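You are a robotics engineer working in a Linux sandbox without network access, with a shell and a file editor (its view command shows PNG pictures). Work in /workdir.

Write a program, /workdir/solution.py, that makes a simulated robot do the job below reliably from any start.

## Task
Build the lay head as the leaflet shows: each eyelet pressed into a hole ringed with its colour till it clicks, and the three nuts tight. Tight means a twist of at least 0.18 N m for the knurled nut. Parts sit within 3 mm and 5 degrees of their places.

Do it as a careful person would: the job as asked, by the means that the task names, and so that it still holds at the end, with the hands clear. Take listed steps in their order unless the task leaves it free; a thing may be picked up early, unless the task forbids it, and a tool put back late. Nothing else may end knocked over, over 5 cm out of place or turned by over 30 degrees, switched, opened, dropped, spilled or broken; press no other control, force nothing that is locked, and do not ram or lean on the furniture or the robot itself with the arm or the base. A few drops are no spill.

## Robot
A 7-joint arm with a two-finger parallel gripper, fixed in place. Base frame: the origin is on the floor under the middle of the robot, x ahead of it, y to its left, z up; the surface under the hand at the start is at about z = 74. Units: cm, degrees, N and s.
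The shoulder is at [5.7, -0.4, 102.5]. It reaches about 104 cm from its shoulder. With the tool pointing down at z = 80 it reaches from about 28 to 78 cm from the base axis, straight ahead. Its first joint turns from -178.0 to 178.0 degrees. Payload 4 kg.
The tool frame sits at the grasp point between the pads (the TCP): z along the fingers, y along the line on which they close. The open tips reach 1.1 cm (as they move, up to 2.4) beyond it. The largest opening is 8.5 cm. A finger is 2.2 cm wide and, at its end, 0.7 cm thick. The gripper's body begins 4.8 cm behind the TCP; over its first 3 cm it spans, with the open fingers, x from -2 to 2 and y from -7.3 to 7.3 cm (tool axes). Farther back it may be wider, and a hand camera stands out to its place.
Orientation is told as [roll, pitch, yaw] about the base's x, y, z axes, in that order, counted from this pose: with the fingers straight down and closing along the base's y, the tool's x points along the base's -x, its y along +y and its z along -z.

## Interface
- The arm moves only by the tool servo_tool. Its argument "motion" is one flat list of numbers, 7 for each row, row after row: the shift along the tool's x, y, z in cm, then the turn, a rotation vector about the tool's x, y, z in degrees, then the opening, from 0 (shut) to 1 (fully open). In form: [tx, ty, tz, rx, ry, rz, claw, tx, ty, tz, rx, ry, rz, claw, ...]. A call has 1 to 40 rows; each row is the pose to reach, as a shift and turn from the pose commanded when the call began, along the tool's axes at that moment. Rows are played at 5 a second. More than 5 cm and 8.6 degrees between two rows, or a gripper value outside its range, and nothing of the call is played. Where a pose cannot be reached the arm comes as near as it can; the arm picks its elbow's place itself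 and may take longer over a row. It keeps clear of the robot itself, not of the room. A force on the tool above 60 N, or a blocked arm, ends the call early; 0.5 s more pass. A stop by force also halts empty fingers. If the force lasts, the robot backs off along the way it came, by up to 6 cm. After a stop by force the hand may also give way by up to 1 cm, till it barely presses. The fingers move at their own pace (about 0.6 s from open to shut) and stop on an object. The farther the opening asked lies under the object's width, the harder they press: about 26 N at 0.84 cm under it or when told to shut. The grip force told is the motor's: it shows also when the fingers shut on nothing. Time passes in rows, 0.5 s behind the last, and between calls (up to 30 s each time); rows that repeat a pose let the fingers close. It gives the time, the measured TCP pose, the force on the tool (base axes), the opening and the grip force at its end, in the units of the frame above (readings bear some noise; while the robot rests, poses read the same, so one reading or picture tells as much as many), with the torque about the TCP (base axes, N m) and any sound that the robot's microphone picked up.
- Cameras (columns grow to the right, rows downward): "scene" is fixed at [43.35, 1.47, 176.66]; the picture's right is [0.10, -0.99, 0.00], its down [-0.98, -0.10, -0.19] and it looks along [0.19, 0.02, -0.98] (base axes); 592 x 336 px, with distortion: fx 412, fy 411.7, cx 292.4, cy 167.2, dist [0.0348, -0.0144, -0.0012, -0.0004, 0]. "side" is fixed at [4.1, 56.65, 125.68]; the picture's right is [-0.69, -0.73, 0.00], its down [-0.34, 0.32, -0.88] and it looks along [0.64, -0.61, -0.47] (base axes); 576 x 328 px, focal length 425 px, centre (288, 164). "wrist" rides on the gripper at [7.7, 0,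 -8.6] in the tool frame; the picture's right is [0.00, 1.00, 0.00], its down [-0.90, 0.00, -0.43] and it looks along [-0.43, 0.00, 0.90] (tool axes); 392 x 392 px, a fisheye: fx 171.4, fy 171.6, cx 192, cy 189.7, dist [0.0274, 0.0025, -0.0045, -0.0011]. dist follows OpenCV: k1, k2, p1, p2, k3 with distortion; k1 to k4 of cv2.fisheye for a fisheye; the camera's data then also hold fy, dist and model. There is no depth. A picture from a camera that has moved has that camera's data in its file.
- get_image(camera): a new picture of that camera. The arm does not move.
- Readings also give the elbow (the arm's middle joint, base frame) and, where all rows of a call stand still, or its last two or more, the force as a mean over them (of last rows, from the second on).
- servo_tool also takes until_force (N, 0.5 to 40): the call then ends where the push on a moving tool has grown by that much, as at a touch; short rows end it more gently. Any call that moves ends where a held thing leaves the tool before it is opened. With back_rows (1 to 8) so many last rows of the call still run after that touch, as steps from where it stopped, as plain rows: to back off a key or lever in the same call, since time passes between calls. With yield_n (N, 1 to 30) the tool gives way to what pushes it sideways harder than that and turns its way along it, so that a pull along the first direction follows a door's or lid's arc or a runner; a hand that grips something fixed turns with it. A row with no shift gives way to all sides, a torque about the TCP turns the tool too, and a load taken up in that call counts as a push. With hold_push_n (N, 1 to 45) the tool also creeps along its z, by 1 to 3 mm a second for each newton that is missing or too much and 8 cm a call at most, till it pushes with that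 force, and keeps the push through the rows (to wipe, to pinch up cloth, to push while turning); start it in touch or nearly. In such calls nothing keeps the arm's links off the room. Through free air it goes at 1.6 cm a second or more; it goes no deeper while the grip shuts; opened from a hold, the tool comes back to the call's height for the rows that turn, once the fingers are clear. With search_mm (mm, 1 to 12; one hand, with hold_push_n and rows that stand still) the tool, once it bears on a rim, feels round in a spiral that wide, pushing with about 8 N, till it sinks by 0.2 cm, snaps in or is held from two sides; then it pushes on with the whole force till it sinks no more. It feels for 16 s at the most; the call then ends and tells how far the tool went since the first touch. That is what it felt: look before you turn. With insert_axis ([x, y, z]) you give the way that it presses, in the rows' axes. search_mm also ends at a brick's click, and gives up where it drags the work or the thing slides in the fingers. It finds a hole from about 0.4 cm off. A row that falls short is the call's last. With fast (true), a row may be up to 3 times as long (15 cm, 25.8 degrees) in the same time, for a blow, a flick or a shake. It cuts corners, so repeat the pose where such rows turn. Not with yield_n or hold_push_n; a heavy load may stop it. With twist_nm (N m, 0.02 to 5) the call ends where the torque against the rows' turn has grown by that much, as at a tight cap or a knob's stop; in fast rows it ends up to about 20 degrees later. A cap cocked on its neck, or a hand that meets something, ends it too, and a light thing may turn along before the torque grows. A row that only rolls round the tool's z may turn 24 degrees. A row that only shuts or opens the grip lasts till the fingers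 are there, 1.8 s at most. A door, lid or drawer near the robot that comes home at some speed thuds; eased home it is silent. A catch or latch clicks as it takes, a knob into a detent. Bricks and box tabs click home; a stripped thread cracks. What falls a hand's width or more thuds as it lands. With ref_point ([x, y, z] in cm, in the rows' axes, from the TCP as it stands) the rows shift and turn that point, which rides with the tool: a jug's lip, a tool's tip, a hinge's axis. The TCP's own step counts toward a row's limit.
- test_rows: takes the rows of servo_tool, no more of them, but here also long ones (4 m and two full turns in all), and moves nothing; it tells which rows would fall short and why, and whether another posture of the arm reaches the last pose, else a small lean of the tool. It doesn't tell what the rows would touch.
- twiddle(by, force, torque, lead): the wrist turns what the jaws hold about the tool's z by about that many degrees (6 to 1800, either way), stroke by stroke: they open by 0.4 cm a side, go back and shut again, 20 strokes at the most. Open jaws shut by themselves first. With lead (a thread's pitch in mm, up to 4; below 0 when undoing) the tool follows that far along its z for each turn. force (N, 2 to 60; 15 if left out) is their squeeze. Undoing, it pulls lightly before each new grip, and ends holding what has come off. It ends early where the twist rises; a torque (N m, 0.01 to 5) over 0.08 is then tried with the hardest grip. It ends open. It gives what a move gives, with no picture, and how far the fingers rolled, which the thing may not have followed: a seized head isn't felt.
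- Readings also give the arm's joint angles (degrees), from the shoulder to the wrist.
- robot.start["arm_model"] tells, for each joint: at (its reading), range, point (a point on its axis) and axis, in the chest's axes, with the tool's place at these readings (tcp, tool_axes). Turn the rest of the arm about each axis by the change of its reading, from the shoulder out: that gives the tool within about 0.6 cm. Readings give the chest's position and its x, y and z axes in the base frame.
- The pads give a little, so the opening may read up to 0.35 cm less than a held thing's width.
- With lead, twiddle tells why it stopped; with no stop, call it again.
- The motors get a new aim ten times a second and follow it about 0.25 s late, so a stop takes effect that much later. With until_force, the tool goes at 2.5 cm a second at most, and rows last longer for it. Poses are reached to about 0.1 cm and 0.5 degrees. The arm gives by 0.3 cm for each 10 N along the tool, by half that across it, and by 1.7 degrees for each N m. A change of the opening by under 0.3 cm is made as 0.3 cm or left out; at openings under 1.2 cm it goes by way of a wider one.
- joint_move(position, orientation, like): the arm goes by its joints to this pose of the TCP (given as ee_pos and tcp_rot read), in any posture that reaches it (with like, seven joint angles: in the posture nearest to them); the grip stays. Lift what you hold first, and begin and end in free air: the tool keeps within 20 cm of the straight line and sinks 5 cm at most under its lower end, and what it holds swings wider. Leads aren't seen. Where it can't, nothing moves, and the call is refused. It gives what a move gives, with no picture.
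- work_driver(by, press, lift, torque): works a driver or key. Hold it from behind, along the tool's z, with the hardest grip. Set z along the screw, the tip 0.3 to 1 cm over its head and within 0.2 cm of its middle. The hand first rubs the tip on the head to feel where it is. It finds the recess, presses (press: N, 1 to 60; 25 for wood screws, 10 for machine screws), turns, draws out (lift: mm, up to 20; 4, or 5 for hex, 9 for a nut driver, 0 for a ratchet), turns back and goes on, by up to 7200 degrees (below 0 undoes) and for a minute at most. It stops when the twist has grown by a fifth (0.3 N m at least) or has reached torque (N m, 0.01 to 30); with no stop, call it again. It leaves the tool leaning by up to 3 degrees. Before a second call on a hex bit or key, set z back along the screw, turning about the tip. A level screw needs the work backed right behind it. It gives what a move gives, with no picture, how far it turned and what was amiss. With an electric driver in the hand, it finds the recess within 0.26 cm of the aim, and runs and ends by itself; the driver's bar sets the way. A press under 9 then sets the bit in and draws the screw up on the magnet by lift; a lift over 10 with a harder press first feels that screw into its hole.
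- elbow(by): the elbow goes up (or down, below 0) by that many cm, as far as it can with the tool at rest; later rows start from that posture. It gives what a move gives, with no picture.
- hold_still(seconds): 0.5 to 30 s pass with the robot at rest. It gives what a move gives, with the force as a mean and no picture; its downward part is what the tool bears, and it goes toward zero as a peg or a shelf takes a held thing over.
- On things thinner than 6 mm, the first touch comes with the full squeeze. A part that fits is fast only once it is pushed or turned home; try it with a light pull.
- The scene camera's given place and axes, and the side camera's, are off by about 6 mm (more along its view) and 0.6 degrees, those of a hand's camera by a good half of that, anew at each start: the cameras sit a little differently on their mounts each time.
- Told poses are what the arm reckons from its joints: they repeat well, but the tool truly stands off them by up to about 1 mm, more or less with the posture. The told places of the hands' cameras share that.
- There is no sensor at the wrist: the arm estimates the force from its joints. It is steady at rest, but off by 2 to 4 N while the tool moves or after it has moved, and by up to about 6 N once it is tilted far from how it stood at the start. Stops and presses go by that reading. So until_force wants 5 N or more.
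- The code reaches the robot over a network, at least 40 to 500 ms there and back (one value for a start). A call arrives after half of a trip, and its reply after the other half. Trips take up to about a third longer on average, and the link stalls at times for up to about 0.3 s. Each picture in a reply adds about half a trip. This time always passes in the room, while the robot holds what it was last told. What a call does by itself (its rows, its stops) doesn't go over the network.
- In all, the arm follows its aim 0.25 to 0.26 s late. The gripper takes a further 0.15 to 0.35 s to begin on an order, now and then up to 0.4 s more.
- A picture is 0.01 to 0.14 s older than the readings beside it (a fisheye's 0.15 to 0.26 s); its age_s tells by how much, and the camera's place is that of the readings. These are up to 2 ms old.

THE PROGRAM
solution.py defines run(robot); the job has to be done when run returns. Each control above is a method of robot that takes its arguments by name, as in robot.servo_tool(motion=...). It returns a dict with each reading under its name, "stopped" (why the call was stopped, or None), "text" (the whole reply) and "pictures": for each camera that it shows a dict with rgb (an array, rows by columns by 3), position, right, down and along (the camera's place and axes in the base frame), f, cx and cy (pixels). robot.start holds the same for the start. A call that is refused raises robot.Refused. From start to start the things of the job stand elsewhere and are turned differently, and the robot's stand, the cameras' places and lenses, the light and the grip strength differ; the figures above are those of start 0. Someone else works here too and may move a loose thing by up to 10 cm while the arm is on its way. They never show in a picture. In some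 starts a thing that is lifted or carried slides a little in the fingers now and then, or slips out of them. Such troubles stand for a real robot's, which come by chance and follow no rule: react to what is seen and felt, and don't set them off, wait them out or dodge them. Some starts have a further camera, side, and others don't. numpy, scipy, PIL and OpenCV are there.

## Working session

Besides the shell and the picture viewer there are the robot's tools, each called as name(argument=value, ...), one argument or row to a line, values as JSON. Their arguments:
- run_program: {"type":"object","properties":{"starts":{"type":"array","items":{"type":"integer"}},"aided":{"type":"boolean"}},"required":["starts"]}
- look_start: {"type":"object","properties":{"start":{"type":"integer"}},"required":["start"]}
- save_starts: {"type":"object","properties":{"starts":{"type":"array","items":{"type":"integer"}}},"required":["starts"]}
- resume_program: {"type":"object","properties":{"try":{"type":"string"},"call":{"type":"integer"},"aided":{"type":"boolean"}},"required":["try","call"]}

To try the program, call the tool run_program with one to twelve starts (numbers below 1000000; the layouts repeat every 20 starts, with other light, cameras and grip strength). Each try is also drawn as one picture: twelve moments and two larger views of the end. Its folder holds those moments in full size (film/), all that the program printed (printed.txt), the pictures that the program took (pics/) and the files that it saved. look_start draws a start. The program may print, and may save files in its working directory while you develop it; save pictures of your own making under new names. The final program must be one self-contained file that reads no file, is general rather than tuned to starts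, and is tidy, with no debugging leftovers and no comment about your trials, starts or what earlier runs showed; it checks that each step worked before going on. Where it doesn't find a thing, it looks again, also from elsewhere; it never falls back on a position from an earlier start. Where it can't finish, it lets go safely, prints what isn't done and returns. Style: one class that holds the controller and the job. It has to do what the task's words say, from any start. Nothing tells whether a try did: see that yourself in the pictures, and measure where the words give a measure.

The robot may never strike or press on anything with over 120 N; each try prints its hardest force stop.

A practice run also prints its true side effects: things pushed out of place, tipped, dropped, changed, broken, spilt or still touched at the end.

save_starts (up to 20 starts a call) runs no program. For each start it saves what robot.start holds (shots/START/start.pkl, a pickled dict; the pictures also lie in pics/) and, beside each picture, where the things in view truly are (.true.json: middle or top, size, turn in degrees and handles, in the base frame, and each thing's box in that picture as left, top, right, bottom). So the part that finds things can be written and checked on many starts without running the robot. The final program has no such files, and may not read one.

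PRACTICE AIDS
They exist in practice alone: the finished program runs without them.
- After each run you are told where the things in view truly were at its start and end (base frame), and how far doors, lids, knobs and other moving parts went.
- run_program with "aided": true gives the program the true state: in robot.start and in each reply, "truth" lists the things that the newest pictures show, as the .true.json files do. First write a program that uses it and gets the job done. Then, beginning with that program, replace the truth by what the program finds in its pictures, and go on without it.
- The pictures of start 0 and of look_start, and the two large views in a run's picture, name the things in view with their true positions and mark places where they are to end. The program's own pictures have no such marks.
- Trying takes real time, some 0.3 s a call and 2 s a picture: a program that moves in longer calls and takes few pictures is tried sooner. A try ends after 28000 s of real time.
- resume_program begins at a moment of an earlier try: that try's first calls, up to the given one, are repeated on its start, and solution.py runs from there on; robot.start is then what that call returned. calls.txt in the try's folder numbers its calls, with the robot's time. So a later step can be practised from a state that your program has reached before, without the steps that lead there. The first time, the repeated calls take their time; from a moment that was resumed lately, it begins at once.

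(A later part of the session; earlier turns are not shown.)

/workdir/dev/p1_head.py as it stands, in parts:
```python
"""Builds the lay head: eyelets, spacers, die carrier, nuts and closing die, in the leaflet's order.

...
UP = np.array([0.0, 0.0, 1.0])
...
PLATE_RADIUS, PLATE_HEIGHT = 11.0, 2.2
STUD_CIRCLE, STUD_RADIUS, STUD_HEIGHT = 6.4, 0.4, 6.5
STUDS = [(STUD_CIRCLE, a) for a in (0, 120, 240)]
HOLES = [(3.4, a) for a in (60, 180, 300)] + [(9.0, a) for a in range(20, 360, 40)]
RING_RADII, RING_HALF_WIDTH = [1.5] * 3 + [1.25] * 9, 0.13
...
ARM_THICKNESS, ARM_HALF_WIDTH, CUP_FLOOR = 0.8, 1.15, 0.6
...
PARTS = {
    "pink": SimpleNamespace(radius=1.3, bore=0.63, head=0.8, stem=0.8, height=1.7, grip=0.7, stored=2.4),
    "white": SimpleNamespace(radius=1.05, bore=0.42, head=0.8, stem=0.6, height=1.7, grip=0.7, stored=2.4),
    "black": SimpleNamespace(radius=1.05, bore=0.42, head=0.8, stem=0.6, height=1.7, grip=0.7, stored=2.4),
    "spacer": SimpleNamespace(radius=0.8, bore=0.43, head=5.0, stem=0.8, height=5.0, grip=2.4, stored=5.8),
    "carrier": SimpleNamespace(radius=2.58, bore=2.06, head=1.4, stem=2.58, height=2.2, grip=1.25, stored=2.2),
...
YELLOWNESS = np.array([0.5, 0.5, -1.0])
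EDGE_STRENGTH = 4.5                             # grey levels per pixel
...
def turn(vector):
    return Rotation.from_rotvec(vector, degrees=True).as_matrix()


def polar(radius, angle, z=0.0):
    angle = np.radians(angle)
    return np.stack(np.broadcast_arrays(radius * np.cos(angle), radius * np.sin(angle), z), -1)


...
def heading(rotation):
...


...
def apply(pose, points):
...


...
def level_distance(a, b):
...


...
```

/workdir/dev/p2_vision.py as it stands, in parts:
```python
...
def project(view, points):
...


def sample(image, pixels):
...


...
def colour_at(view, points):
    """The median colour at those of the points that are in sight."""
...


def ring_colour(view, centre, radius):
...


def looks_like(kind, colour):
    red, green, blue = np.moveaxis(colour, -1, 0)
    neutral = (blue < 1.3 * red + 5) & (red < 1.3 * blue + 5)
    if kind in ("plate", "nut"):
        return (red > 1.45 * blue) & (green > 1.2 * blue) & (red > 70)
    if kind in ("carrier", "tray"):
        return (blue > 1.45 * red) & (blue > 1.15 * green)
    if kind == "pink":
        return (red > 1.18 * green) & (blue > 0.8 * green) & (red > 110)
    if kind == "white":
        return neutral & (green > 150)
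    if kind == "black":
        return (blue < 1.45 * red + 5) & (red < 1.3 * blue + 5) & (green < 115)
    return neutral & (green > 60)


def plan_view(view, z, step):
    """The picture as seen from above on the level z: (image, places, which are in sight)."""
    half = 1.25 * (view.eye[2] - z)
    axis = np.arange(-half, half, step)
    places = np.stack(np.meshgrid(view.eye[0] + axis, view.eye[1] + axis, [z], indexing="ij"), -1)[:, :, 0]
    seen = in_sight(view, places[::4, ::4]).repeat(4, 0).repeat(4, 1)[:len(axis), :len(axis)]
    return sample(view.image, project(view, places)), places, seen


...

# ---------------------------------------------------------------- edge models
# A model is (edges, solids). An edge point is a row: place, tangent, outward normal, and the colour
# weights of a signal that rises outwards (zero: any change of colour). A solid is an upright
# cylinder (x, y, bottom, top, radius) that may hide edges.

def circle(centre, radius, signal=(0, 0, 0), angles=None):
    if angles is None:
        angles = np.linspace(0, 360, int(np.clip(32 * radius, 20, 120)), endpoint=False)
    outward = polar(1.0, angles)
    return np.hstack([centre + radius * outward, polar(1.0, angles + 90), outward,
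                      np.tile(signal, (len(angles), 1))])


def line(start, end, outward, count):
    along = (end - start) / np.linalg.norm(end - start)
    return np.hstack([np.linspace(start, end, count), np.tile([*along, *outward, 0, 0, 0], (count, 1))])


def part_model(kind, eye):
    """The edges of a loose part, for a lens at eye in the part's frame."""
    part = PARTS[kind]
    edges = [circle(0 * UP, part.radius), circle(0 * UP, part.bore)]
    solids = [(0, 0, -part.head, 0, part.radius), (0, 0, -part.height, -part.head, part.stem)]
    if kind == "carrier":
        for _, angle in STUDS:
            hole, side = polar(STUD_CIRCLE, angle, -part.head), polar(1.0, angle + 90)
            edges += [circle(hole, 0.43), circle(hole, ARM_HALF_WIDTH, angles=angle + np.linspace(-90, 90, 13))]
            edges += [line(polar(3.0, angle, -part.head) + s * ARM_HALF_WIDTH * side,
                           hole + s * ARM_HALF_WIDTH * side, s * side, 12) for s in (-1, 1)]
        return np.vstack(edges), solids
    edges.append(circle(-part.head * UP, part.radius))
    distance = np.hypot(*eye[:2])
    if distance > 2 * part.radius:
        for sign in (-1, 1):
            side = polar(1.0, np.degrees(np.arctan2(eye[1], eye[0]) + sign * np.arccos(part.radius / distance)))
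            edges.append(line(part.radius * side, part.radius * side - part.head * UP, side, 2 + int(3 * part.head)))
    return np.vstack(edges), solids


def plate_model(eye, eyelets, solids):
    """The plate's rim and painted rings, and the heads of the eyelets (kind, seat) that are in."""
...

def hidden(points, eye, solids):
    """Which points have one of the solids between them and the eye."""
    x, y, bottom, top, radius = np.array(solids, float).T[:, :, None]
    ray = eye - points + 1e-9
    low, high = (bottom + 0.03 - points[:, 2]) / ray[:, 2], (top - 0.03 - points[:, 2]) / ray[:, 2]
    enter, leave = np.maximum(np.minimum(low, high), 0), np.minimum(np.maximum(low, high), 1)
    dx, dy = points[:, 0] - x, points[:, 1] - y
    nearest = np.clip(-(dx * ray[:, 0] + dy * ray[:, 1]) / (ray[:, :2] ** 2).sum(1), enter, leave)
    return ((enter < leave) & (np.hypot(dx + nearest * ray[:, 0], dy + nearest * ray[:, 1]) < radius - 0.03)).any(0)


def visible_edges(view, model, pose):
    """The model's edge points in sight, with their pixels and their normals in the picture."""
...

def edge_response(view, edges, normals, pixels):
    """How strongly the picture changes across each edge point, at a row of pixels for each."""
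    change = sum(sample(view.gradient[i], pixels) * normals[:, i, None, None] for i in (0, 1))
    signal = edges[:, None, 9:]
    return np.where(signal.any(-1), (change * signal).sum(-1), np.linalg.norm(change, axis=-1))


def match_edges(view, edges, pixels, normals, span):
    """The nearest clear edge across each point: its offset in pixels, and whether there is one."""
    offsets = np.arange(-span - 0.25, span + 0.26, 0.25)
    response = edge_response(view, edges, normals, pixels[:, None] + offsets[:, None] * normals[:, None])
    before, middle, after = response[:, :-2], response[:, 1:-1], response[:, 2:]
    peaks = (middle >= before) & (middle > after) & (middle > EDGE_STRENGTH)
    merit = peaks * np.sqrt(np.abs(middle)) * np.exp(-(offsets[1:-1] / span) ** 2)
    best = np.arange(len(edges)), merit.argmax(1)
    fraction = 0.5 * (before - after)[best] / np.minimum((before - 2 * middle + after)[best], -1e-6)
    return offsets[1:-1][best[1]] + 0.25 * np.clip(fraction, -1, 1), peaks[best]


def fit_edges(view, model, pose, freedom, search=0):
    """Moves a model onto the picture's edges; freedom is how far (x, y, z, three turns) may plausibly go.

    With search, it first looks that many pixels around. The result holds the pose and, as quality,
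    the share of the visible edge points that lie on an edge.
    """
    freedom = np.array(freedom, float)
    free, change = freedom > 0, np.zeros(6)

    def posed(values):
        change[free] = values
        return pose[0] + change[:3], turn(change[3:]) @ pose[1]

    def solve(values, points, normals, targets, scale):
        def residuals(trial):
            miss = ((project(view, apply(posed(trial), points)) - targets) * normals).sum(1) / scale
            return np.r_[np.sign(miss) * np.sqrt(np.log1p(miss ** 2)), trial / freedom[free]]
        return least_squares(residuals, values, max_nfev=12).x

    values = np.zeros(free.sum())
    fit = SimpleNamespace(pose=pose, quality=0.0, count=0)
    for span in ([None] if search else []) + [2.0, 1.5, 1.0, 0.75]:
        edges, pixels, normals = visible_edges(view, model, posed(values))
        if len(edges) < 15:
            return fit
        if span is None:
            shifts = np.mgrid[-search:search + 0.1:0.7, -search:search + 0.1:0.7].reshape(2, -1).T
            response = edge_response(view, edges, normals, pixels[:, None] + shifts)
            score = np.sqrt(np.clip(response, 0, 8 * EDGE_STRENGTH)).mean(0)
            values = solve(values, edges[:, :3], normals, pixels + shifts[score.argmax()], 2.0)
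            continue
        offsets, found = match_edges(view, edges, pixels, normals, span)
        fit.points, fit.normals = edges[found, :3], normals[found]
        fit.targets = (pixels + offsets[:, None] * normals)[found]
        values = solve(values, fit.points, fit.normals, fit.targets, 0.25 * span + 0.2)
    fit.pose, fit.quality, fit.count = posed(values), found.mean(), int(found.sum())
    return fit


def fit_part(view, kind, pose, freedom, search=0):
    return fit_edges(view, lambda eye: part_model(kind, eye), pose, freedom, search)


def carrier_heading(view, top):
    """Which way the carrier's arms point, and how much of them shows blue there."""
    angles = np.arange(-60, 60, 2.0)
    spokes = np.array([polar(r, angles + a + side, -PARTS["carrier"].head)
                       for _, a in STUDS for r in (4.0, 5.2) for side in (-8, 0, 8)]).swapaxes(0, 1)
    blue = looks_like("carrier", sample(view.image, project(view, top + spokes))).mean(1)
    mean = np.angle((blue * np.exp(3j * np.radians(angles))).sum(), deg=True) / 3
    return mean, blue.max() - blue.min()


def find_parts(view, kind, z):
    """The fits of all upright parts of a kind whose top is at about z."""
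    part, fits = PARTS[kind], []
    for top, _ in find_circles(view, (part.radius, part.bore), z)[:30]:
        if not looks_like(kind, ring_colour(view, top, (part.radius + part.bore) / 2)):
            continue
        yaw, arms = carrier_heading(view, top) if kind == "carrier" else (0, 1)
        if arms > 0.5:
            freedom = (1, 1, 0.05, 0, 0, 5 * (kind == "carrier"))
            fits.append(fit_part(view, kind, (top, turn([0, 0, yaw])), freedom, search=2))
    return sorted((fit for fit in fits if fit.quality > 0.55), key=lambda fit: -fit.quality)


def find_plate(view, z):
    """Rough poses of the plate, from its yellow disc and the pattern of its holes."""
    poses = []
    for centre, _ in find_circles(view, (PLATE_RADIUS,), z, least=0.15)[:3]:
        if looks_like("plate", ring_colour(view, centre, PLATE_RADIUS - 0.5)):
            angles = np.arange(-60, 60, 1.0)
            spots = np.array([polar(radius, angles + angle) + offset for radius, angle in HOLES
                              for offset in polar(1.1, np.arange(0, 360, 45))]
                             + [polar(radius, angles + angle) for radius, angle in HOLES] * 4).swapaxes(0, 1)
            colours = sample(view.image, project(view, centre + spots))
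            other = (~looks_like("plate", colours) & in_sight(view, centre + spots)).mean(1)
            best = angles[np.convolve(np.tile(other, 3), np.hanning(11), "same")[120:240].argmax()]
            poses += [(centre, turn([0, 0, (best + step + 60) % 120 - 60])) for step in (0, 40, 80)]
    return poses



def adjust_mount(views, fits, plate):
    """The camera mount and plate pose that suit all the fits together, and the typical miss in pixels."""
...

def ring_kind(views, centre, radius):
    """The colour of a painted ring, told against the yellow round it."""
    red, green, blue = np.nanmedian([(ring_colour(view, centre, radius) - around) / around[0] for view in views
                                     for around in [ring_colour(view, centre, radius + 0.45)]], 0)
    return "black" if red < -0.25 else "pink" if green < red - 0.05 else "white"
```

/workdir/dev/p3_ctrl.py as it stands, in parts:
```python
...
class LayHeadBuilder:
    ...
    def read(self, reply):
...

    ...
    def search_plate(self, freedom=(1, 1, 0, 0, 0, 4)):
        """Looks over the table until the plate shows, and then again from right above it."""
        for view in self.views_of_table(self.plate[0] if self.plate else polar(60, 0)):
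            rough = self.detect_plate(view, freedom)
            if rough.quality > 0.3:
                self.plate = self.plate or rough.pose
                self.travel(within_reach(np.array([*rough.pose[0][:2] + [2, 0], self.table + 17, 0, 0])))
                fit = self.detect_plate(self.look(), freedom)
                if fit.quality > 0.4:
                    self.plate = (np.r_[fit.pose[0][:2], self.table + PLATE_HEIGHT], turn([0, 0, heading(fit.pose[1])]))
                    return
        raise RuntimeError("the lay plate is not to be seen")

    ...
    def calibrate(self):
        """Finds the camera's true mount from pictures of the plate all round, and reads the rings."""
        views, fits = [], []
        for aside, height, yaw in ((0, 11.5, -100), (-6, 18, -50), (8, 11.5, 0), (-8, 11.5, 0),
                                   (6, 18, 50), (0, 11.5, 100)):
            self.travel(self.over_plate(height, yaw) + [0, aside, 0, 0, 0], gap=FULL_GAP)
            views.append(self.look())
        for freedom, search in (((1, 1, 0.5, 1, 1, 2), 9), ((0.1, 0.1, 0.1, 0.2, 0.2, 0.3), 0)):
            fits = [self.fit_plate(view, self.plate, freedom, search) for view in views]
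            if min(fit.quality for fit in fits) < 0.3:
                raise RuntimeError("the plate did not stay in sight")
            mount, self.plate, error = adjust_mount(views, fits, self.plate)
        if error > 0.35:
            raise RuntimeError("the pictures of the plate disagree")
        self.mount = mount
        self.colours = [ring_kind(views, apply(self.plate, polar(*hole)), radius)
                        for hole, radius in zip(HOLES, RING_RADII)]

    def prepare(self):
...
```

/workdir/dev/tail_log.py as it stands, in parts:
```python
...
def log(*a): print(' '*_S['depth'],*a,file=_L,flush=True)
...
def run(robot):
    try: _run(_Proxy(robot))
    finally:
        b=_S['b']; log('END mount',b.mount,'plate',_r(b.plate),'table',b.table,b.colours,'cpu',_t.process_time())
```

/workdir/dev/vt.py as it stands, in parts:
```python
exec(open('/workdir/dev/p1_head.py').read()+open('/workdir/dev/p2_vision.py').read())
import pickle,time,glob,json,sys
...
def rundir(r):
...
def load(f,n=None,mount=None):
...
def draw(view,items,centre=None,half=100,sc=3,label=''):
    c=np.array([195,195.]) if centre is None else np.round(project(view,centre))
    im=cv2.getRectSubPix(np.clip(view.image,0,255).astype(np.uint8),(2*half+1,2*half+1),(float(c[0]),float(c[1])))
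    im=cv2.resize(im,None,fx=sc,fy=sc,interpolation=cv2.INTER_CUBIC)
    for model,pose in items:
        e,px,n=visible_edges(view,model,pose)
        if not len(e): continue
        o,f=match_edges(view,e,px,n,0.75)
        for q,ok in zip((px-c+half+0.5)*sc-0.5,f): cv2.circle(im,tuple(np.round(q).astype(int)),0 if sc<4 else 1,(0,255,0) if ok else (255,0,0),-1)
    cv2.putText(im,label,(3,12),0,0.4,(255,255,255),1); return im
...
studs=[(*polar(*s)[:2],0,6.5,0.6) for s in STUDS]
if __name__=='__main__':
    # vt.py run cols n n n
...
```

View /tmp/a.png

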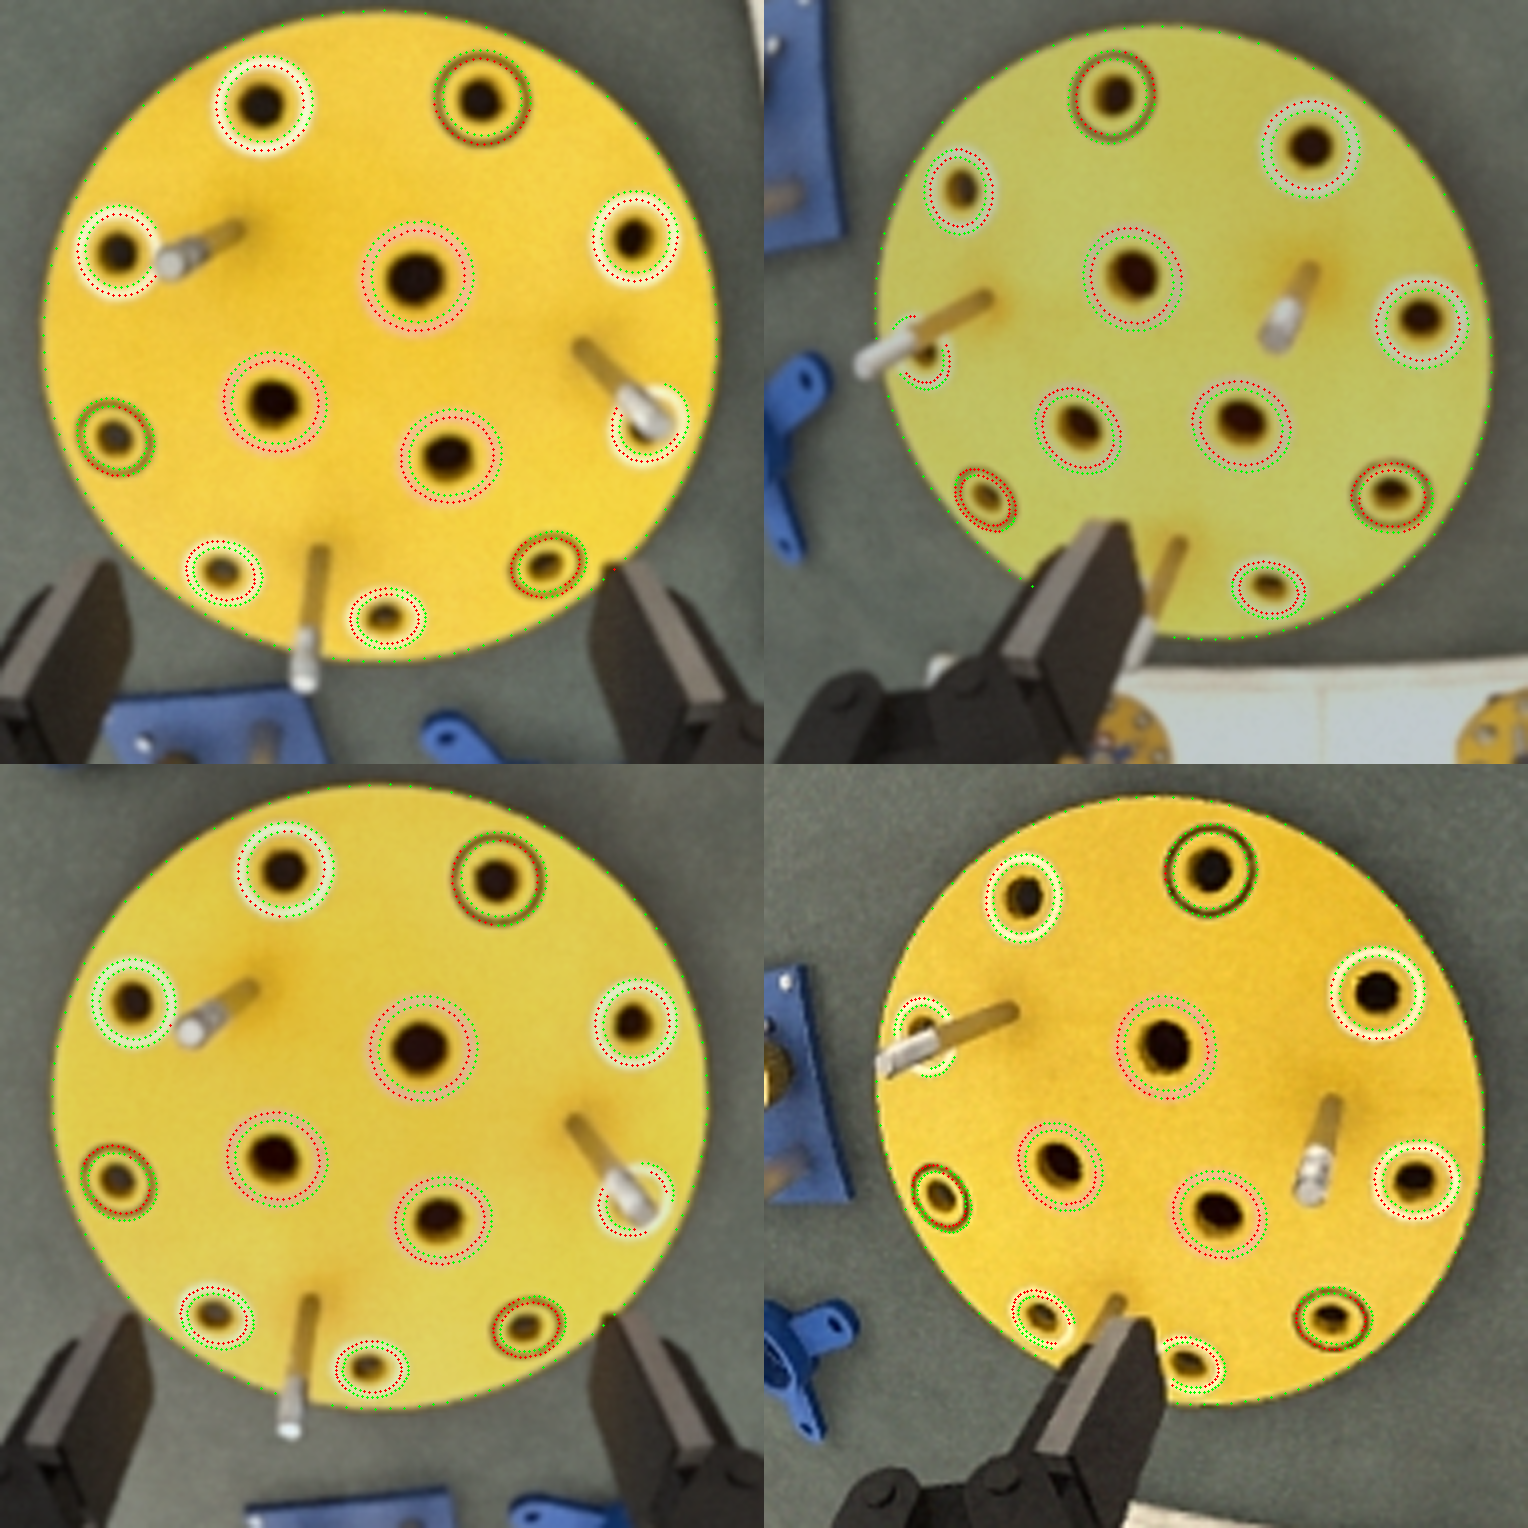

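```bash
cd /workdir/dev; python3 - <<'E'
s=open('p2_vision.py').read()
a=s.index('# ---------------------------------------------------------------- edge models'); b=s.index('def fit_part')
new='''# ---------------------------------------------------------------- edge models
# A model maps the lens's place to (edges, solids). An edge point is a row: place, tangent, outward
# normal, the colour weights of a signal that rises outwards (zero: any change of colour), and a
# group. Glare and blur shift the edges of a group alike. Group RIDGE is the middle of a painted line.
# A solid is an upright cylinder (x, y, bottom, top, radius) that may hide edges.

RIDGE, OUTLINE, BORE, BRIGHT, DARK = range(5)


def circle(centre, radius, group=OUTLINE, signal=(0, 0, 0), angles=None):
    if angles is None:
        angles = np.linspace(0, 360, int(np.clip(32 * radius, 20, 160)), endpoint=False)
    outward = polar(1.0, angles)
    return np.hstack([centre + radius * outward, polar(1.0, angles + 90), outward,
                      np.tile([*signal, group], (len(angles), 1))])


def line(start, end, outward, count, group=OUTLINE):
    along = (end - start) / np.linalg.norm(end - start)
    return np.hstack([np.linspace(start, end, count), np.tile([*along, *outward, 0, 0, 0, group], (count, 1))])


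def part_model(kind, eye):
    """The edges of a loose part, for a lens at eye in the part's frame."""
    part = PARTS[kind]
    edges = [circle(0 * UP, part.radius), circle(0 * UP, part.bore, BORE)]
    solids = [(0, 0, -part.head, 0, part.radius), (0, 0, -part.height, -part.head, part.stem)]
    if kind == "carrier":
        for _, angle in STUDS:
            hole, side = polar(STUD_CIRCLE, angle, -part.head), polar(1.0, angle + 90)
            edges += [circle(hole, 0.43, BORE), circle(hole, ARM_HALF_WIDTH, angles=angle + np.linspace(-90, 90, 13))]
            edges += [line(polar(3.0, angle, -part.head) + s * ARM_HALF_WIDTH * side,
                           hole + s * ARM_HALF_WIDTH * side, s * side, 12) for s in (-1, 1)]
        return np.vstack(edges), solids
    edges.append(circle(-part.head * UP, part.radius, DARK))
    distance = np.hypot(*eye[:2])
    if distance > 2 * part.radius:
        for sign in (-1, 1):
            side = polar(1.0, np.degrees(np.arctan2(eye[1], eye[0]) + sign * np.arccos(part.radius / distance)))
            edges.append(line(part.radius * side, part.radius * side - part.head * UP, side,
                              2 + int(2 * part.head), DARK))
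    return np.vstack(edges), solids


def plate_model(eye, eyelets, solids):
    """The plate's rim and painted rings, and the heads of the eyelets (kind, seat) that are in."""
    rim = circle(0 * UP, PLATE_RADIUS, OUTLINE, -YELLOWNESS)
    edges = [rim[((eye - rim[:, :3]) * rim[:, 6:9]).sum(1) < 0.5]]
    for hole, radius in zip(HOLES, RING_RADII):
        centre = polar(*hole)
        kind = next((kind for kind, seat in eyelets if level_distance(seat[0], centre) < 0.5), None)
        if kind is None:
            edges.append(circle(centre, radius, RIDGE, YELLOWNESS))
            continue
        part, group = PARTS[kind], DARK if kind == "black" else BRIGHT
        top = circle(centre + part.head * UP, part.radius, group, YELLOWNESS)
        behind = eye + (top[:, :3] - eye) * eye[2] / (eye[2] - part.head)
        edges += [circle(centre, radius + RING_HALF_WIDTH, group, YELLOWNESS),
                  top[level_distance(behind, centre) > radius + RING_HALF_WIDTH + 0.05]]
        solids = solids + [(*centre[:2], 0, part.head, part.radius + 0.15)]
    return np.vstack(edges), solids


''' + s[s.index('def hidden'):s.index('def edge_response')] + '''def edge_response(view, edges, normals, pixels):
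    """How strongly the picture changes across each edge point, at a row of pixels for each."""
    def change(places):
        return sum(sample(view.gradient[i], places) * normals[:, i, None, None] for i in (0, 1))

    ridge, signal = edges[:, 12, None, None] == RIDGE, edges[:, None, 9:12]
    beside = 1.5 * ridge * normals[:, None]
    across = change(pixels + beside)
    if ridge.any():
        across = np.where(ridge, (across - change(pixels - beside)) / 2, across)
    return np.where(signal.any(-1), (across * signal).sum(-1), np.linalg.norm(across, axis=-1))


''' + s[s.index('def match_edges'):s.index('def fit_edges')] + '''def fit_edges(view, model, pose, freedom, search=0):
    """Moves a model onto the picture's edges; freedom is how far (x, y, z, three turns) may plausibly go.

    With search, it first looks that many pixels around. The result holds the pose and, as quality,
    the share of the visible edge points that lie on an edge.
    """
    spread = np.r_[freedom, np.full(5, 0.25)]
    free, state = spread > 0, np.zeros(len(spread))

    def posed():
        return pose[0] + state[:3], turn(state[3:6]) @ pose[1]

    def solve(edges, normals, targets, scale):
        def residuals(values):
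            state[free] = values
            miss = ((project(view, apply(posed(), edges[:, :3])) - targets) * normals).sum(1)
            miss = (miss + state[6 + edges[:, 12].astype(int)]) / scale
            return np.r_[np.sign(miss) * np.sqrt(np.log1p(miss ** 2)), values / spread[free]]
        state[free] = least_squares(residuals, state[free], max_nfev=8).x

    fit = SimpleNamespace(pose=pose, quality=0.0, count=0)
    for span in ([None] if search else []) + [2.0, 1.5, 1.25, 1.0]:
        edges, pixels, normals = visible_edges(view, model, posed())
        if len(edges) < 15:
            return fit
        if span is None:
            shifts = np.mgrid[-search:search + 0.1:0.7, -search:search + 0.1:0.7].reshape(2, -1).T
            response = edge_response(view, edges, normals, pixels[:, None] + shifts)
            score = np.sqrt(np.clip(response, 0, 8 * EDGE_STRENGTH)).mean(0)
            solve(edges, normals, pixels + shifts[score.argmax()], 2.0)
            continue
        swell = state[6 + edges[:, 12].astype(int), None] * normals
        offsets, found = match_edges(view, edges, pixels + swell, normals, span)
        targets = pixels + swell + offsets[:, None] * normals
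        solve(edges[found], normals[found], targets[found], 0.3 * span + 0.2)
    fit.points, fit.normals, fit.targets = edges[found, :3], normals[found], (targets - swell)[found]
    fit.pose, fit.quality, fit.count, fit.swell = posed(), found.mean(), int(found.sum()), state[6:]
    return fit


'''
s=s[:a]+new+s[b:]
open('p2_vision.py','w').write(s)
s=open('vt.py').read().replace("match_edges(view,e,px,n,0.75)","match_edges(view,e,px,n,1.0)"); open('vt.py','w').write(s)
E
cat > t2.py <<'E'
from vt import *
M=lambda eye:plate_model(eye,[],studs)
for st in (1,2,3,4,5,6,7,17):
    r=f'8_{st}'; V=[load(r,n) for n in range(2,8)]; plate=V[0].raw['plate']; t=time.time()
    for freedom, search in (((1, 1, 0.5, 1, 1, 2), 9), ((0.1, 0.1, 0.1, 0.2, 0.2, 0.3), 0)):
        fits=[fit_edges(v,M,plate,freedom,search) for v in V]
        mount,plate,err=adjust_mount(V,fits,plate)
    F=[fit_edges(v,M,plate,(.5,.5,0,0,0,2),2) for v in V]
    tr=[t for t in V[0].raw['truth'] if t['name']=='lay plate'][0]
    print(st,mount,plate[0],round(heading(plate[1]),2),tr['centre'][:2],tr['yaw']+90,'err',round(err,3),np.array([f.quality for f in fits]),round(time.time()-t,1),fits[0].swell[:2])
    print('    dev',np.abs([np.r_[f.pose[0][:2]-plate[0][:2],heading(f.pose[1])-heading(plate[1])] for f in F]).max(0))
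    D=np.array([np.nanmedian([(ring_colour(v,c,rad)-a)/a[0] for v in V for a in [ring_colour(v,c,rad+.45)]],0) for c,rad in [(apply(plate,polar(*h)),rad) for h,rad in zip(HOLES,RING_RADII)]])
    print('    ',' '.join(str(d) for d in D[:7]))
    pickle.dump((mount,plate),open(rundir(r)+'/cal.pkl','wb'))
E
python3 t2.py
```

```text
1 [-0.43  0.28  0.09 -0.21 -0.21 -0.24] [69.86  1.93 76.27] 1.58 [69.8, 2.0] 2.0 err 0.09 [1.   0.98 0.95 0.93 0.91 0.98] 3.1 [0.1  0.28]
    dev [0.02 0.02 0.02]
     [ 0.   -0.04  0.21] [-0.   -0.05  0.21] [-0.   -0.04  0.18] [0.02 0.1  0.32] [-0.28 -0.27 -0.16] [0.02 0.1  0.34] [0.02 0.1  0.4 ]
2 [ 0.22 -0.01 -0.2  -0.11 -0.38  0.05] [63.08  5.96 76.19] 16.08 [63.1, 6.0] 16.0 err 0.085 [0.99 0.99 0.98 0.98 1.   0.99] 2.8 [0.07 0.35]
    dev [0.02 0.02 0.05]
     [ 0.   -0.04  0.25] [-0.   -0.06  0.26] [-0.   -0.05  0.23] [0.02 0.05 0.34] [-0.33 -0.37 -0.2 ] [0.02 0.07 0.36] [0.01 0.07 0.41]
3 [ 0.15  0.31 -0.37 -0.03 -0.34  0.44] [64.17  7.16 76.23] -2.72 [64.1, 7.0] -3.0 err 0.106 [0.98 0.99 0.97 0.97 0.98 1.  ] 2.9 [0.06 0.31]
    dev [0.03 0.03 0.02]
     [ 0.   -0.04  0.23] [-0.   -0.05  0.23] [-0.   -0.04  0.22] [0.02 0.15 0.38] [-0.31 -0.31 -0.18] [0.04 0.15 0.4 ] [0.02 0.15 0.43]
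4 [-0.36 -0.54 -0.02  0.29 -0.01 -0.05] [70.07  4.38 76.18] -1.8 [70.1, 4.4] -2.0 err 0.096 [0.97 0.95 0.96 0.96 0.9  0.99] 2.9 [0.03 0.38]
    dev [0.02 0.02 0.03]
     [ 0.   -0.04  0.2 ] [-0.   -0.06  0.21] [-0.   -0.04  0.18] [0.02 0.06 0.27] [-0.29 -0.31 -0.22] [0.01 0.08 0.26] [0.01 0.08 0.33]
5 [ 0.1   0.05 -0.14 -0.26  0.18 -0.27] [61.47  4.23 76.24] -18.33 [61.5, 4.2] -18.0 err 0.089 [1.   1.   0.99 0.99 1.   1.  ] 2.7 [0.1  0.12]
    dev [0.02 0.01 0.05]
     [ 0.01 -0.04  0.26] [ 0.   -0.06  0.27] [ 0.   -0.05  0.24] [0.1  0.17 0.4 ] [-0.46 -0.42 -0.24] [0.12 0.2  0.43] [0.12 0.19 0.45]
6 [-0.32  0.34  0.41 -0.08  0.07 -0.04] [62.47  5.66 76.24] 3.33 [62.4, 5.6] 3.0 err 0.088 [1.   1.   0.98 0.98 1.   0.99] 2.9 [0.09 0.28]
    dev [0.01 0.02 0.02]
     [ 0.   -0.04  0.28] [-0.   -0.06  0.29] [ 0.   -0.05  0.26] [0.02 0.11 0.42] [-0.37 -0.36 -0.17] [0.02 0.17 0.47] [0.02 0.15 0.47]
7 [-0.22 -0.12  0.1  -0.12 -0.37  0.42] [63.09  6.43 76.23] 12.34 [63.1, 6.4] 12.0 err 0.096 [0.97 0.97 0.96 0.94 0.91 0.97] 2.9 [0.05 0.41]
    dev [0.02 0.02 0.08]
     [ 0.   -0.03  0.19] [-0.   -0.04  0.2 ] [ 0.   -0.03  0.16] [0.03 0.07 0.24] [-0.21 -0.21 -0.12] [0.04 0.09 0.28] [0.03 0.08 0.31]
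17 [-0.27 -0.21 -0.14  0.22 -0.34 -0.05] [67.52  6.72 76.24] 10.15 [67.5, 6.6] 10.0 err 0.103 [0.95 0.97 0.97 0.93 0.97 0.98] 2.8 [0.01 0.42]
    dev [0.02 0.03 0.03]
     [-0.   -0.04  0.22] [-0.01 -0.06  0.21] [-0.01 -0.05  0.19] [0.02 0.08 0.32] [-0.36 -0.37 -0.25] [0.04 0.1  0.38] [0.04 0.1  0.39]
```

```bash
cd /workdir/dev; python3 - <<'E'
s=open('p2_vision.py').read()
a=s.index('def looks_like'); b=s.index('def plan_view')
s=s[:a]+'''def is_yellow(colour):
    red, green, blue = np.moveaxis(colour, -1, 0)
    return (red > 1.3 * blue) & (green > 1.2 * blue) & (red > 70)


def is_blue(colour):
    red, green, blue = np.moveaxis(colour, -1, 0)
    return (blue > 1.35 * red) & (blue > 1.12 * green)


def has_colour(view, kind, pose):
    """Whether the colours on a part's top and in its bore are those of its kind; glare may bleach the top."""
    part = PARTS[kind]
    top, bore = (colour_at(view, apply(pose, polar(radius, np.arange(0, 360, 15))))
                 for radius in ((part.radius + part.bore) / 2, 0.55 * part.bore))
    if kind == "nut":
        return is_yellow(top) and bore[1] < 0.7 * top[1]
    if kind == "carrier":
        return is_blue(top)
    if is_yellow(top) or is_blue(top + 15):
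        return False
    reddish = top[0] > 1.15 * top[1] or bore[0] > 1.3 * bore[1] + 8
    if kind == "pink":
        return reddish and top[0] > 120
    if kind == "white":
        return not reddish and top[1] > 140 and bore[1] > 0.36 * top[1]
    if kind == "black":
        return top[1] < 135 and bore[1] < top[1] + 5
    return top[1] > 60 and bore[1] < 0.8 * top[1]


'''+s[b:]
s=s.replace('looks_like("carrier", sample','is_blue(sample').replace('~looks_like("plate", colours)','~is_yellow(colours)').replace('looks_like("plate", ring_colour','is_yellow(ring_colour')
s=s.replace('''        if not looks_like(kind, ring_colour(view, top, (part.radius + part.bore) / 2)):''','''        if not has_colour(view, kind, (top, np.eye(3))):''')
a=s.index('def ring_kind')
s=s[:a]+'''def ring_kinds(views, plate):
    """The colours of the painted rings, told against the yellow round them: three black, three pink."""
    red, green, _ = np.transpose([
        np.nanmean([ring_colour(view, centre, radius) - ring_colour(view, centre, radius + 0.45) for view in views], 0)
        for centre, radius in zip((apply(plate, polar(*hole)) for hole in HOLES), RING_RADII)])
    black = np.argsort(red)[:3]
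    pink = [index for index in np.argsort(green - 0.5 * red) if index not in black][:3]
    return ["black" if index in black else "pink" if index in pink else "white" for index in range(len(HOLES))]
'''
open('p2_vision.py','w').write(s)
s=open('p3_ctrl.py').read()
s=s.replace('''        self.colours = [ring_kind(views, apply(self.plate, polar(*hole)), radius)
                        for hole, radius in zip(HOLES, RING_RADII)]
''','''        self.colours = ring_kinds(views, self.plate)
''').replace('if fit.quality > 0.4:','if fit.quality > 0.7:').replace("in fits) < 0.3","in fits) < 0.7").replace('error > 0.35','error > 0.2')
open('p3_ctrl.py','w').write(s)
s=open('tail_log.py').read()
s=s.replace('''    finally:''','''    except Exception as e: print('CRASH',repr(e)); log(_tb.format_exc())
    finally:''')
open('tail_log.py','w').write(s)
E
cat > t3.py <<'E'
from vt import *
NAME={'pink':'pink eyelet','white':'white eyelet','black':'black eyelet','spacer':'long spacer','die':'closing die','carrier':'die carrier'}
EY={'pink':[(58.5,34.8),(64.1,40.2),(58.5,24)],'black':[(64.1,29.4),(69.7,24),(69.7,40.2)],'white':[(69.7,34.8),(58.5,40.2),(58.5,29.4),(64.1,34.8),(69.7,29.4),(64.1,24)]}
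def truths(v,k):
    if k in EY: return np.array(EY[k])
    if k=='spacer': return np.array([(62,-13.5),(62,-20),(62,-26.5)])
    T=[t for t in v.raw['truth'] if t['name']==NAME.get(k)]
    return np.array([np.array(t['centre'][:2])-(1.6*polar(1,t['yaw']+90)[:2] if k=='carrier' else 0) for t in T]).reshape(-1,2)
def report(v,tag):
    out=[]
    for k in PARTS:
        T=truths(v,k); F=find_parts(v,k,v.raw['table']+PARTS[k].stored); good=[];bad=[]
        for f in F:
            d=np.linalg.norm(T-f.pose[0][:2],axis=1).min() if len(T) else 9
            if k=='nut' and 52<f.pose[0][0]<61 and -30<f.pose[0][1]<-9: d=0
            (good if d<0.5 else bad).append((f,d))
        if good or bad: out.append(f"{k}:"+(f"{len(good)} q{min(f.quality for f,d in good):.2f} d{max(d for f,d in good):.2f}" if good else '')+''.join(f" BAD({f.pose[0][0]:.0f},{f.pose[0][1]:.0f},q{f.quality:.2f})" for f,d in bad))
    print(tag,' | '.join(out))
if __name__=='__main__':
    for n in (9,10,11,12,13,14,17): report(load(7,n,np.array([-0.31,0.12,1.13,-0.22,-0.51,0.08])),f'7.{n}')
    for st in (1,2,3,4,5,6,7,17):
        m,pl=pickle.load(open(rundir(f'8_{st}')+'/cal.pkl','rb'))
        print(''.join(c[0] for c in ring_kinds([load(f'8_{st}',n,m) for n in range(2,8)],pl)))
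        for n in (4,5): report(load(f'8_{st}',n,m),f'{st}.{n}')
E
time python3 t3.py
```

```text
7.9 pink:3 q0.82 d0.30 | white:6 q0.81 d0.29 | black:3 q0.84 d0.33 | spacer: BAD(57,30,q0.72) BAD(57,39,q0.70) BAD(62,25,q0.64) BAD(62,30,q0.63) BAD(66,34,q0.63) BAD(62,34,q0.63) BAD(66,25,q0.61) BAD(66,39,q0.56) | nut: BAD(67,13,q0.83) BAD(61,13,q0.74) BAD(71,9,q0.62)
7.10 pink:3 q0.93 d0.23 | white:6 q0.83 d0.21 | black:3 q0.87 d0.15 | spacer: BAD(63,23,q0.65) BAD(63,32,q0.65) BAD(58,27,q0.64) BAD(63,27,q0.63) BAD(68,32,q0.63) BAD(68,27,q0.59) BAD(67,22,q0.55) | nut: BAD(62,12,q0.84) BAD(57,8,q0.81) BAD(67,12,q0.76) BAD(72,8,q0.75) BAD(70,-3,q0.71) BAD(64,-5,q0.70) BAD(56,2,q0.69)
7.11 pink:1 q0.95 d0.23 | white:1 q0.92 d0.22 | black:1 q1.00 d0.16 BAD(56,-18,q0.57) | spacer:2 q0.99 d0.34 BAD(68,20,q0.68) BAD(63,20,q0.64) | carrier:1 q1.00 d0.16 | nut:1 q0.96 d0.00 BAD(56,2,q1.00) BAD(59,-4,q1.00) BAD(64,-6,q0.87) BAD(57,7,q0.82) BAD(70,-4,q0.77) BAD(73,1,q0.76) BAD(62,11,q0.76) BAD(68,11,q0.75) BAD(72,7,q0.74) BAD(61,2,q0.73) BAD(66,6,q0.71) BAD(67,1,q0.69)
7.12 black: BAD(71,-33,q0.81) | spacer:3 q0.86 d0.13 BAD(69,-31,q0.64) | carrier:1 q0.98 d0.04 | nut:3 q0.88 d0.00 BAD(64,-6,q0.83) BAD(59,-4,q0.83) BAD(72,7,q0.73) BAD(73,1,q0.72) BAD(70,-4,q0.71) | die:1 q0.97 d0.13
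7.13 white: BAD(72,-33,q0.67) | black: BAD(71,-33,q0.82) BAD(56,-15,q0.62) | spacer:3 q0.97 d0.21 BAD(67,-33,q0.61) | carrier:1 q0.98 d0.03 | die:1 q0.93 d0.14
7.14 pink:3 q0.89 d0.19 | white:5 q0.87 d0.14 | black:3 q0.97 d0.13 | spacer: BAD(59,29,q0.95) BAD(63,25,q0.71) BAD(63,29,q0.70) BAD(63,33,q0.69) BAD(68,29,q0.65) BAD(68,33,q0.64) BAD(59,38,q0.64) BAD(68,25,q0.64) BAD(68,38,q0.61)
7.17 black: BAD(70,-21,q0.61) | spacer:2 q0.81 d0.13 | carrier:1 q1.00 d0.07 | nut:1 q1.00 d0.00 | die:1 q0.95 d0.04
pppwbwwbwwbw
1.4 pink:2 q0.89 d0.11 | white:5 q0.82 d0.12 | black:2 q0.90 d0.12 | spacer: BAD(64,30,q0.83) BAD(59,26,q0.76) BAD(68,22,q0.67) BAD(64,21,q0.66) BAD(59,31,q0.66) BAD(68,26,q0.64) BAD(64,26,q0.61) | nut: BAD(63,8,q1.00) BAD(68,11,q0.87) BAD(61,2,q0.80) BAD(74,10,q0.76) BAD(63,-4,q0.75) BAD(74,-5,q0.71) BAD(78,5,q0.68) BAD(68,-6,q0.61)
1.5 black: BAD(72,-20,q0.66) | spacer:3 q0.80 d0.05 | carrier:1 q1.00 d0.08 | nut:3 q0.88 d0.00 BAD(63,-4,q1.00) BAD(68,-7,q0.85) BAD(61,1,q0.82) BAD(63,7,q0.75) BAD(74,-6,q0.75) BAD(74,9,q0.71) BAD(78,-1,q0.68)
pppwbwwbwwbw
2.4 pink:3 q0.85 d0.11 | white:5 q0.84 d0.15 | black:1 q0.95 d0.10 | spacer: BAD(58,27,q0.70) BAD(63,22,q0.69) BAD(67,31,q0.63) BAD(63,31,q0.61) BAD(67,27,q0.60) BAD(63,27,q0.58) | nut: BAD(59,14,q0.97) BAD(55,10,q0.95) BAD(65,15,q0.79) BAD(54,4,q0.77) BAD(70,11,q0.74) BAD(58,-1,q0.73) BAD(69,0,q0.71) BAD(64,-2,q0.68)
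2.5 pink:1 q0.93 d0.05 | black: BAD(55,-25,q0.75) | spacer:2 q0.96 d0.10 | nut:3 q0.93 d0.00 BAD(58,-1,q1.00) BAD(54,3,q0.86) BAD(64,-3,q0.82) BAD(55,9,q0.78) BAD(60,5,q0.76) BAD(69,-0,q0.74) BAD(65,14,q0.71) BAD(71,5,q0.62) BAD(70,11,q0.59)
pppwbwwbwwbw
3.4 pink:3 q0.88 d0.13 | white:6 q0.86 d0.14 | black:3 q0.85 d0.19 | spacer: BAD(58,36,q0.80) BAD(63,23,q0.73) BAD(67,23,q0.67) BAD(58,27,q0.65) BAD(63,32,q0.65) BAD(67,32,q0.61) BAD(67,27,q0.60) BAD(63,27,q0.58) | nut: BAD(57,13,q1.00) BAD(63,16,q0.84) BAD(55,8,q0.81) BAD(57,2,q0.75) BAD(69,15,q0.75) BAD(72,10,q0.72) BAD(68,-0,q0.71) BAD(62,-1,q0.61) BAD(60,8,q0.61)
3.5 pink:1 q0.86 d0.07 | white:1 q0.88 d0.08 BAD(56,-26,q0.67) | black:1 q0.90 d0.12 BAD(56,-24,q0.58) | spacer:2 q0.94 d0.16 BAD(63,20,q0.70) BAD(67,20,q0.66) BAD(56,-22,q0.57) | carrier:1 q0.97 d0.18 | nut:2 q0.94 d0.00 BAD(57,2,q1.00) BAD(62,-2,q0.87) BAD(55,7,q0.81) BAD(68,-1,q0.76) BAD(57,13,q0.75) BAD(69,14,q0.71) BAD(72,4,q0.70) BAD(63,15,q0.68)
pppwbwwbwwbw
4.4 pink:2 q0.84 d0.06 | white:5 q0.78 d0.11 | black:2 q0.94 d0.08 | spacer: BAD(64,31,q0.78) BAD(64,22,q0.75) BAD(59,26,q0.72) BAD(68,22,q0.72) BAD(68,31,q0.71) BAD(64,26,q0.66) BAD(68,26,q0.61) | nut: BAD(63,10,q1.00) BAD(69,13,q0.85) BAD(61,5,q0.81) BAD(63,-1,q0.75) BAD(74,12,q0.75) BAD(74,-3,q0.73) BAD(78,7,q0.71)
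4.5 black: BAD(77,-21,q0.72) | spacer:2 q0.98 d0.01 | carrier:1 q0.99 d0.01 | nut:2 q0.93 d0.00 BAD(63,-1,q1.00) BAD(68,-4,q0.87) BAD(61,4,q0.80) BAD(74,-4,q0.76) BAD(63,10,q0.75) BAD(74,11,q0.71) BAD(69,13,q0.68) BAD(78,1,q0.67)
pppwbwwbwwbw
5.4 pink:2 q0.84 d0.03 | white:5 q0.87 d0.04 | black:1 q0.99 d0.01 | spacer: BAD(62,22,q0.73) BAD(58,26,q0.71) BAD(67,31,q0.69) BAD(67,26,q0.67) BAD(62,31,q0.63) BAD(62,26,q0.60) BAD(58,31,q0.56) BAD(58,22,q0.55) | nut: BAD(57,12,q0.95) BAD(53,7,q0.87) BAD(62,13,q0.81) BAD(58,5,q0.77) BAD(53,1,q0.76) BAD(68,10,q0.75) BAD(63,-4,q0.73) BAD(68,-1,q0.65) BAD(70,5,q0.61) BAD(64,6,q0.59) BAD(62,2,q0.55)
5.5 black: BAD(57,-24,q0.56) | spacer:2 q0.96 d0.04 | carrier:1 q0.84 d0.04 | nut:3 q0.84 d0.00 BAD(57,-4,q0.97) BAD(63,-5,q0.82) BAD(53,1,q0.77) BAD(53,7,q0.76) BAD(62,13,q0.75) BAD(68,-1,q0.74) BAD(57,11,q0.73) BAD(68,10,q0.73) BAD(62,0,q0.67) BAD(58,5,q0.63)
pppwbwwbwwbw
6.4 pink:2 q0.84 d0.06 | white:5 q0.92 d0.08 | black:1 q0.95 d0.03 | spacer: BAD(62,22,q0.75) BAD(58,27,q0.72) BAD(67,27,q0.64) BAD(67,31,q0.64) BAD(63,31,q0.60) BAD(62,27,q0.58) | nut: BAD(55,11,q0.99) BAD(54,5,q0.80) BAD(60,14,q0.77) BAD(66,14,q0.77) BAD(56,0,q0.75) BAD(59,6,q0.74) BAD(67,-1,q0.71) BAD(70,9,q0.68) BAD(61,-3,q0.66) BAD(63,9,q0.55)
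6.5 spacer:2 q0.94 d0.04 | nut:2 q0.89 d0.00 BAD(56,-1,q1.00) BAD(61,-3,q0.82) BAD(54,5,q0.80) BAD(67,-2,q0.75) BAD(55,11,q0.74) BAD(66,13,q0.71) BAD(70,3,q0.68) BAD(59,5,q0.64) BAD(60,14,q0.59) BAD(64,2,q0.57)
pppwbwwbwwbw
7.4 pink:2 q0.85 d0.04 | white:5 q0.79 d0.10 | black:1 q0.90 d0.06 BAD(69,39,q0.64) | spacer: BAD(62,22,q0.69) BAD(58,27,q0.66) BAD(67,27,q0.64) BAD(63,27,q0.57) | nut: BAD(55,11,q1.00) BAD(59,15,q0.97) BAD(54,5,q0.80) BAD(65,15,q0.78) BAD(63,-2,q0.74) BAD(69,0,q0.71) BAD(58,-0,q0.71) BAD(70,11,q0.69)
7.5 pink:1 q0.83 d0.05 | white:1 q0.83 d0.09 BAD(63,-24,q0.85) | spacer:2 q0.82 d0.06 BAD(67,19,q0.66) | nut:2 q0.87 d0.00 BAD(58,-1,q1.00) BAD(54,4,q0.84) BAD(63,-3,q0.82) BAD(55,10,q0.76) BAD(69,-0,q0.75) BAD(65,14,q0.73) BAD(71,5,q0.68)
pppwbwwbwwbw
17.4 pink:3 q0.87 d0.10 | white:6 q0.87 d0.11 | black:2 q0.97 d0.12 | spacer: BAD(68,23,q0.71) BAD(59,27,q0.67) BAD(63,23,q0.65) BAD(63,31,q0.63) BAD(68,31,q0.62) BAD(68,27,q0.61) BAD(63,27,q0.60) BAD(64,36,q0.57) | nut: BAD(60,11,q0.98) BAD(64,15,q0.89) BAD(59,5,q0.79) BAD(70,15,q0.76) BAD(67,-2,q0.75) BAD(75,11,q0.74) BAD(62,0,q0.74) BAD(73,0,q0.71) BAD(64,6,q0.67)
17.5 pink:1 q0.92 d0.07 | white:1 q0.92 d0.10 | spacer:2 q0.98 d0.23 BAD(68,20,q0.73) BAD(63,20,q0.63) | carrier:1 q1.00 d0.11 | nut:2 q0.97 d0.00 BAD(62,-0,q1.00) BAD(59,5,q0.86) BAD(67,-2,q0.83) BAD(73,-0,q0.75) BAD(60,11,q0.73) BAD(70,15,q0.71) BAD(76,5,q0.70) BAD(64,6,q0.62)
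real	0m45.827s
user	0m44.405s
sys	0m2.208s
```

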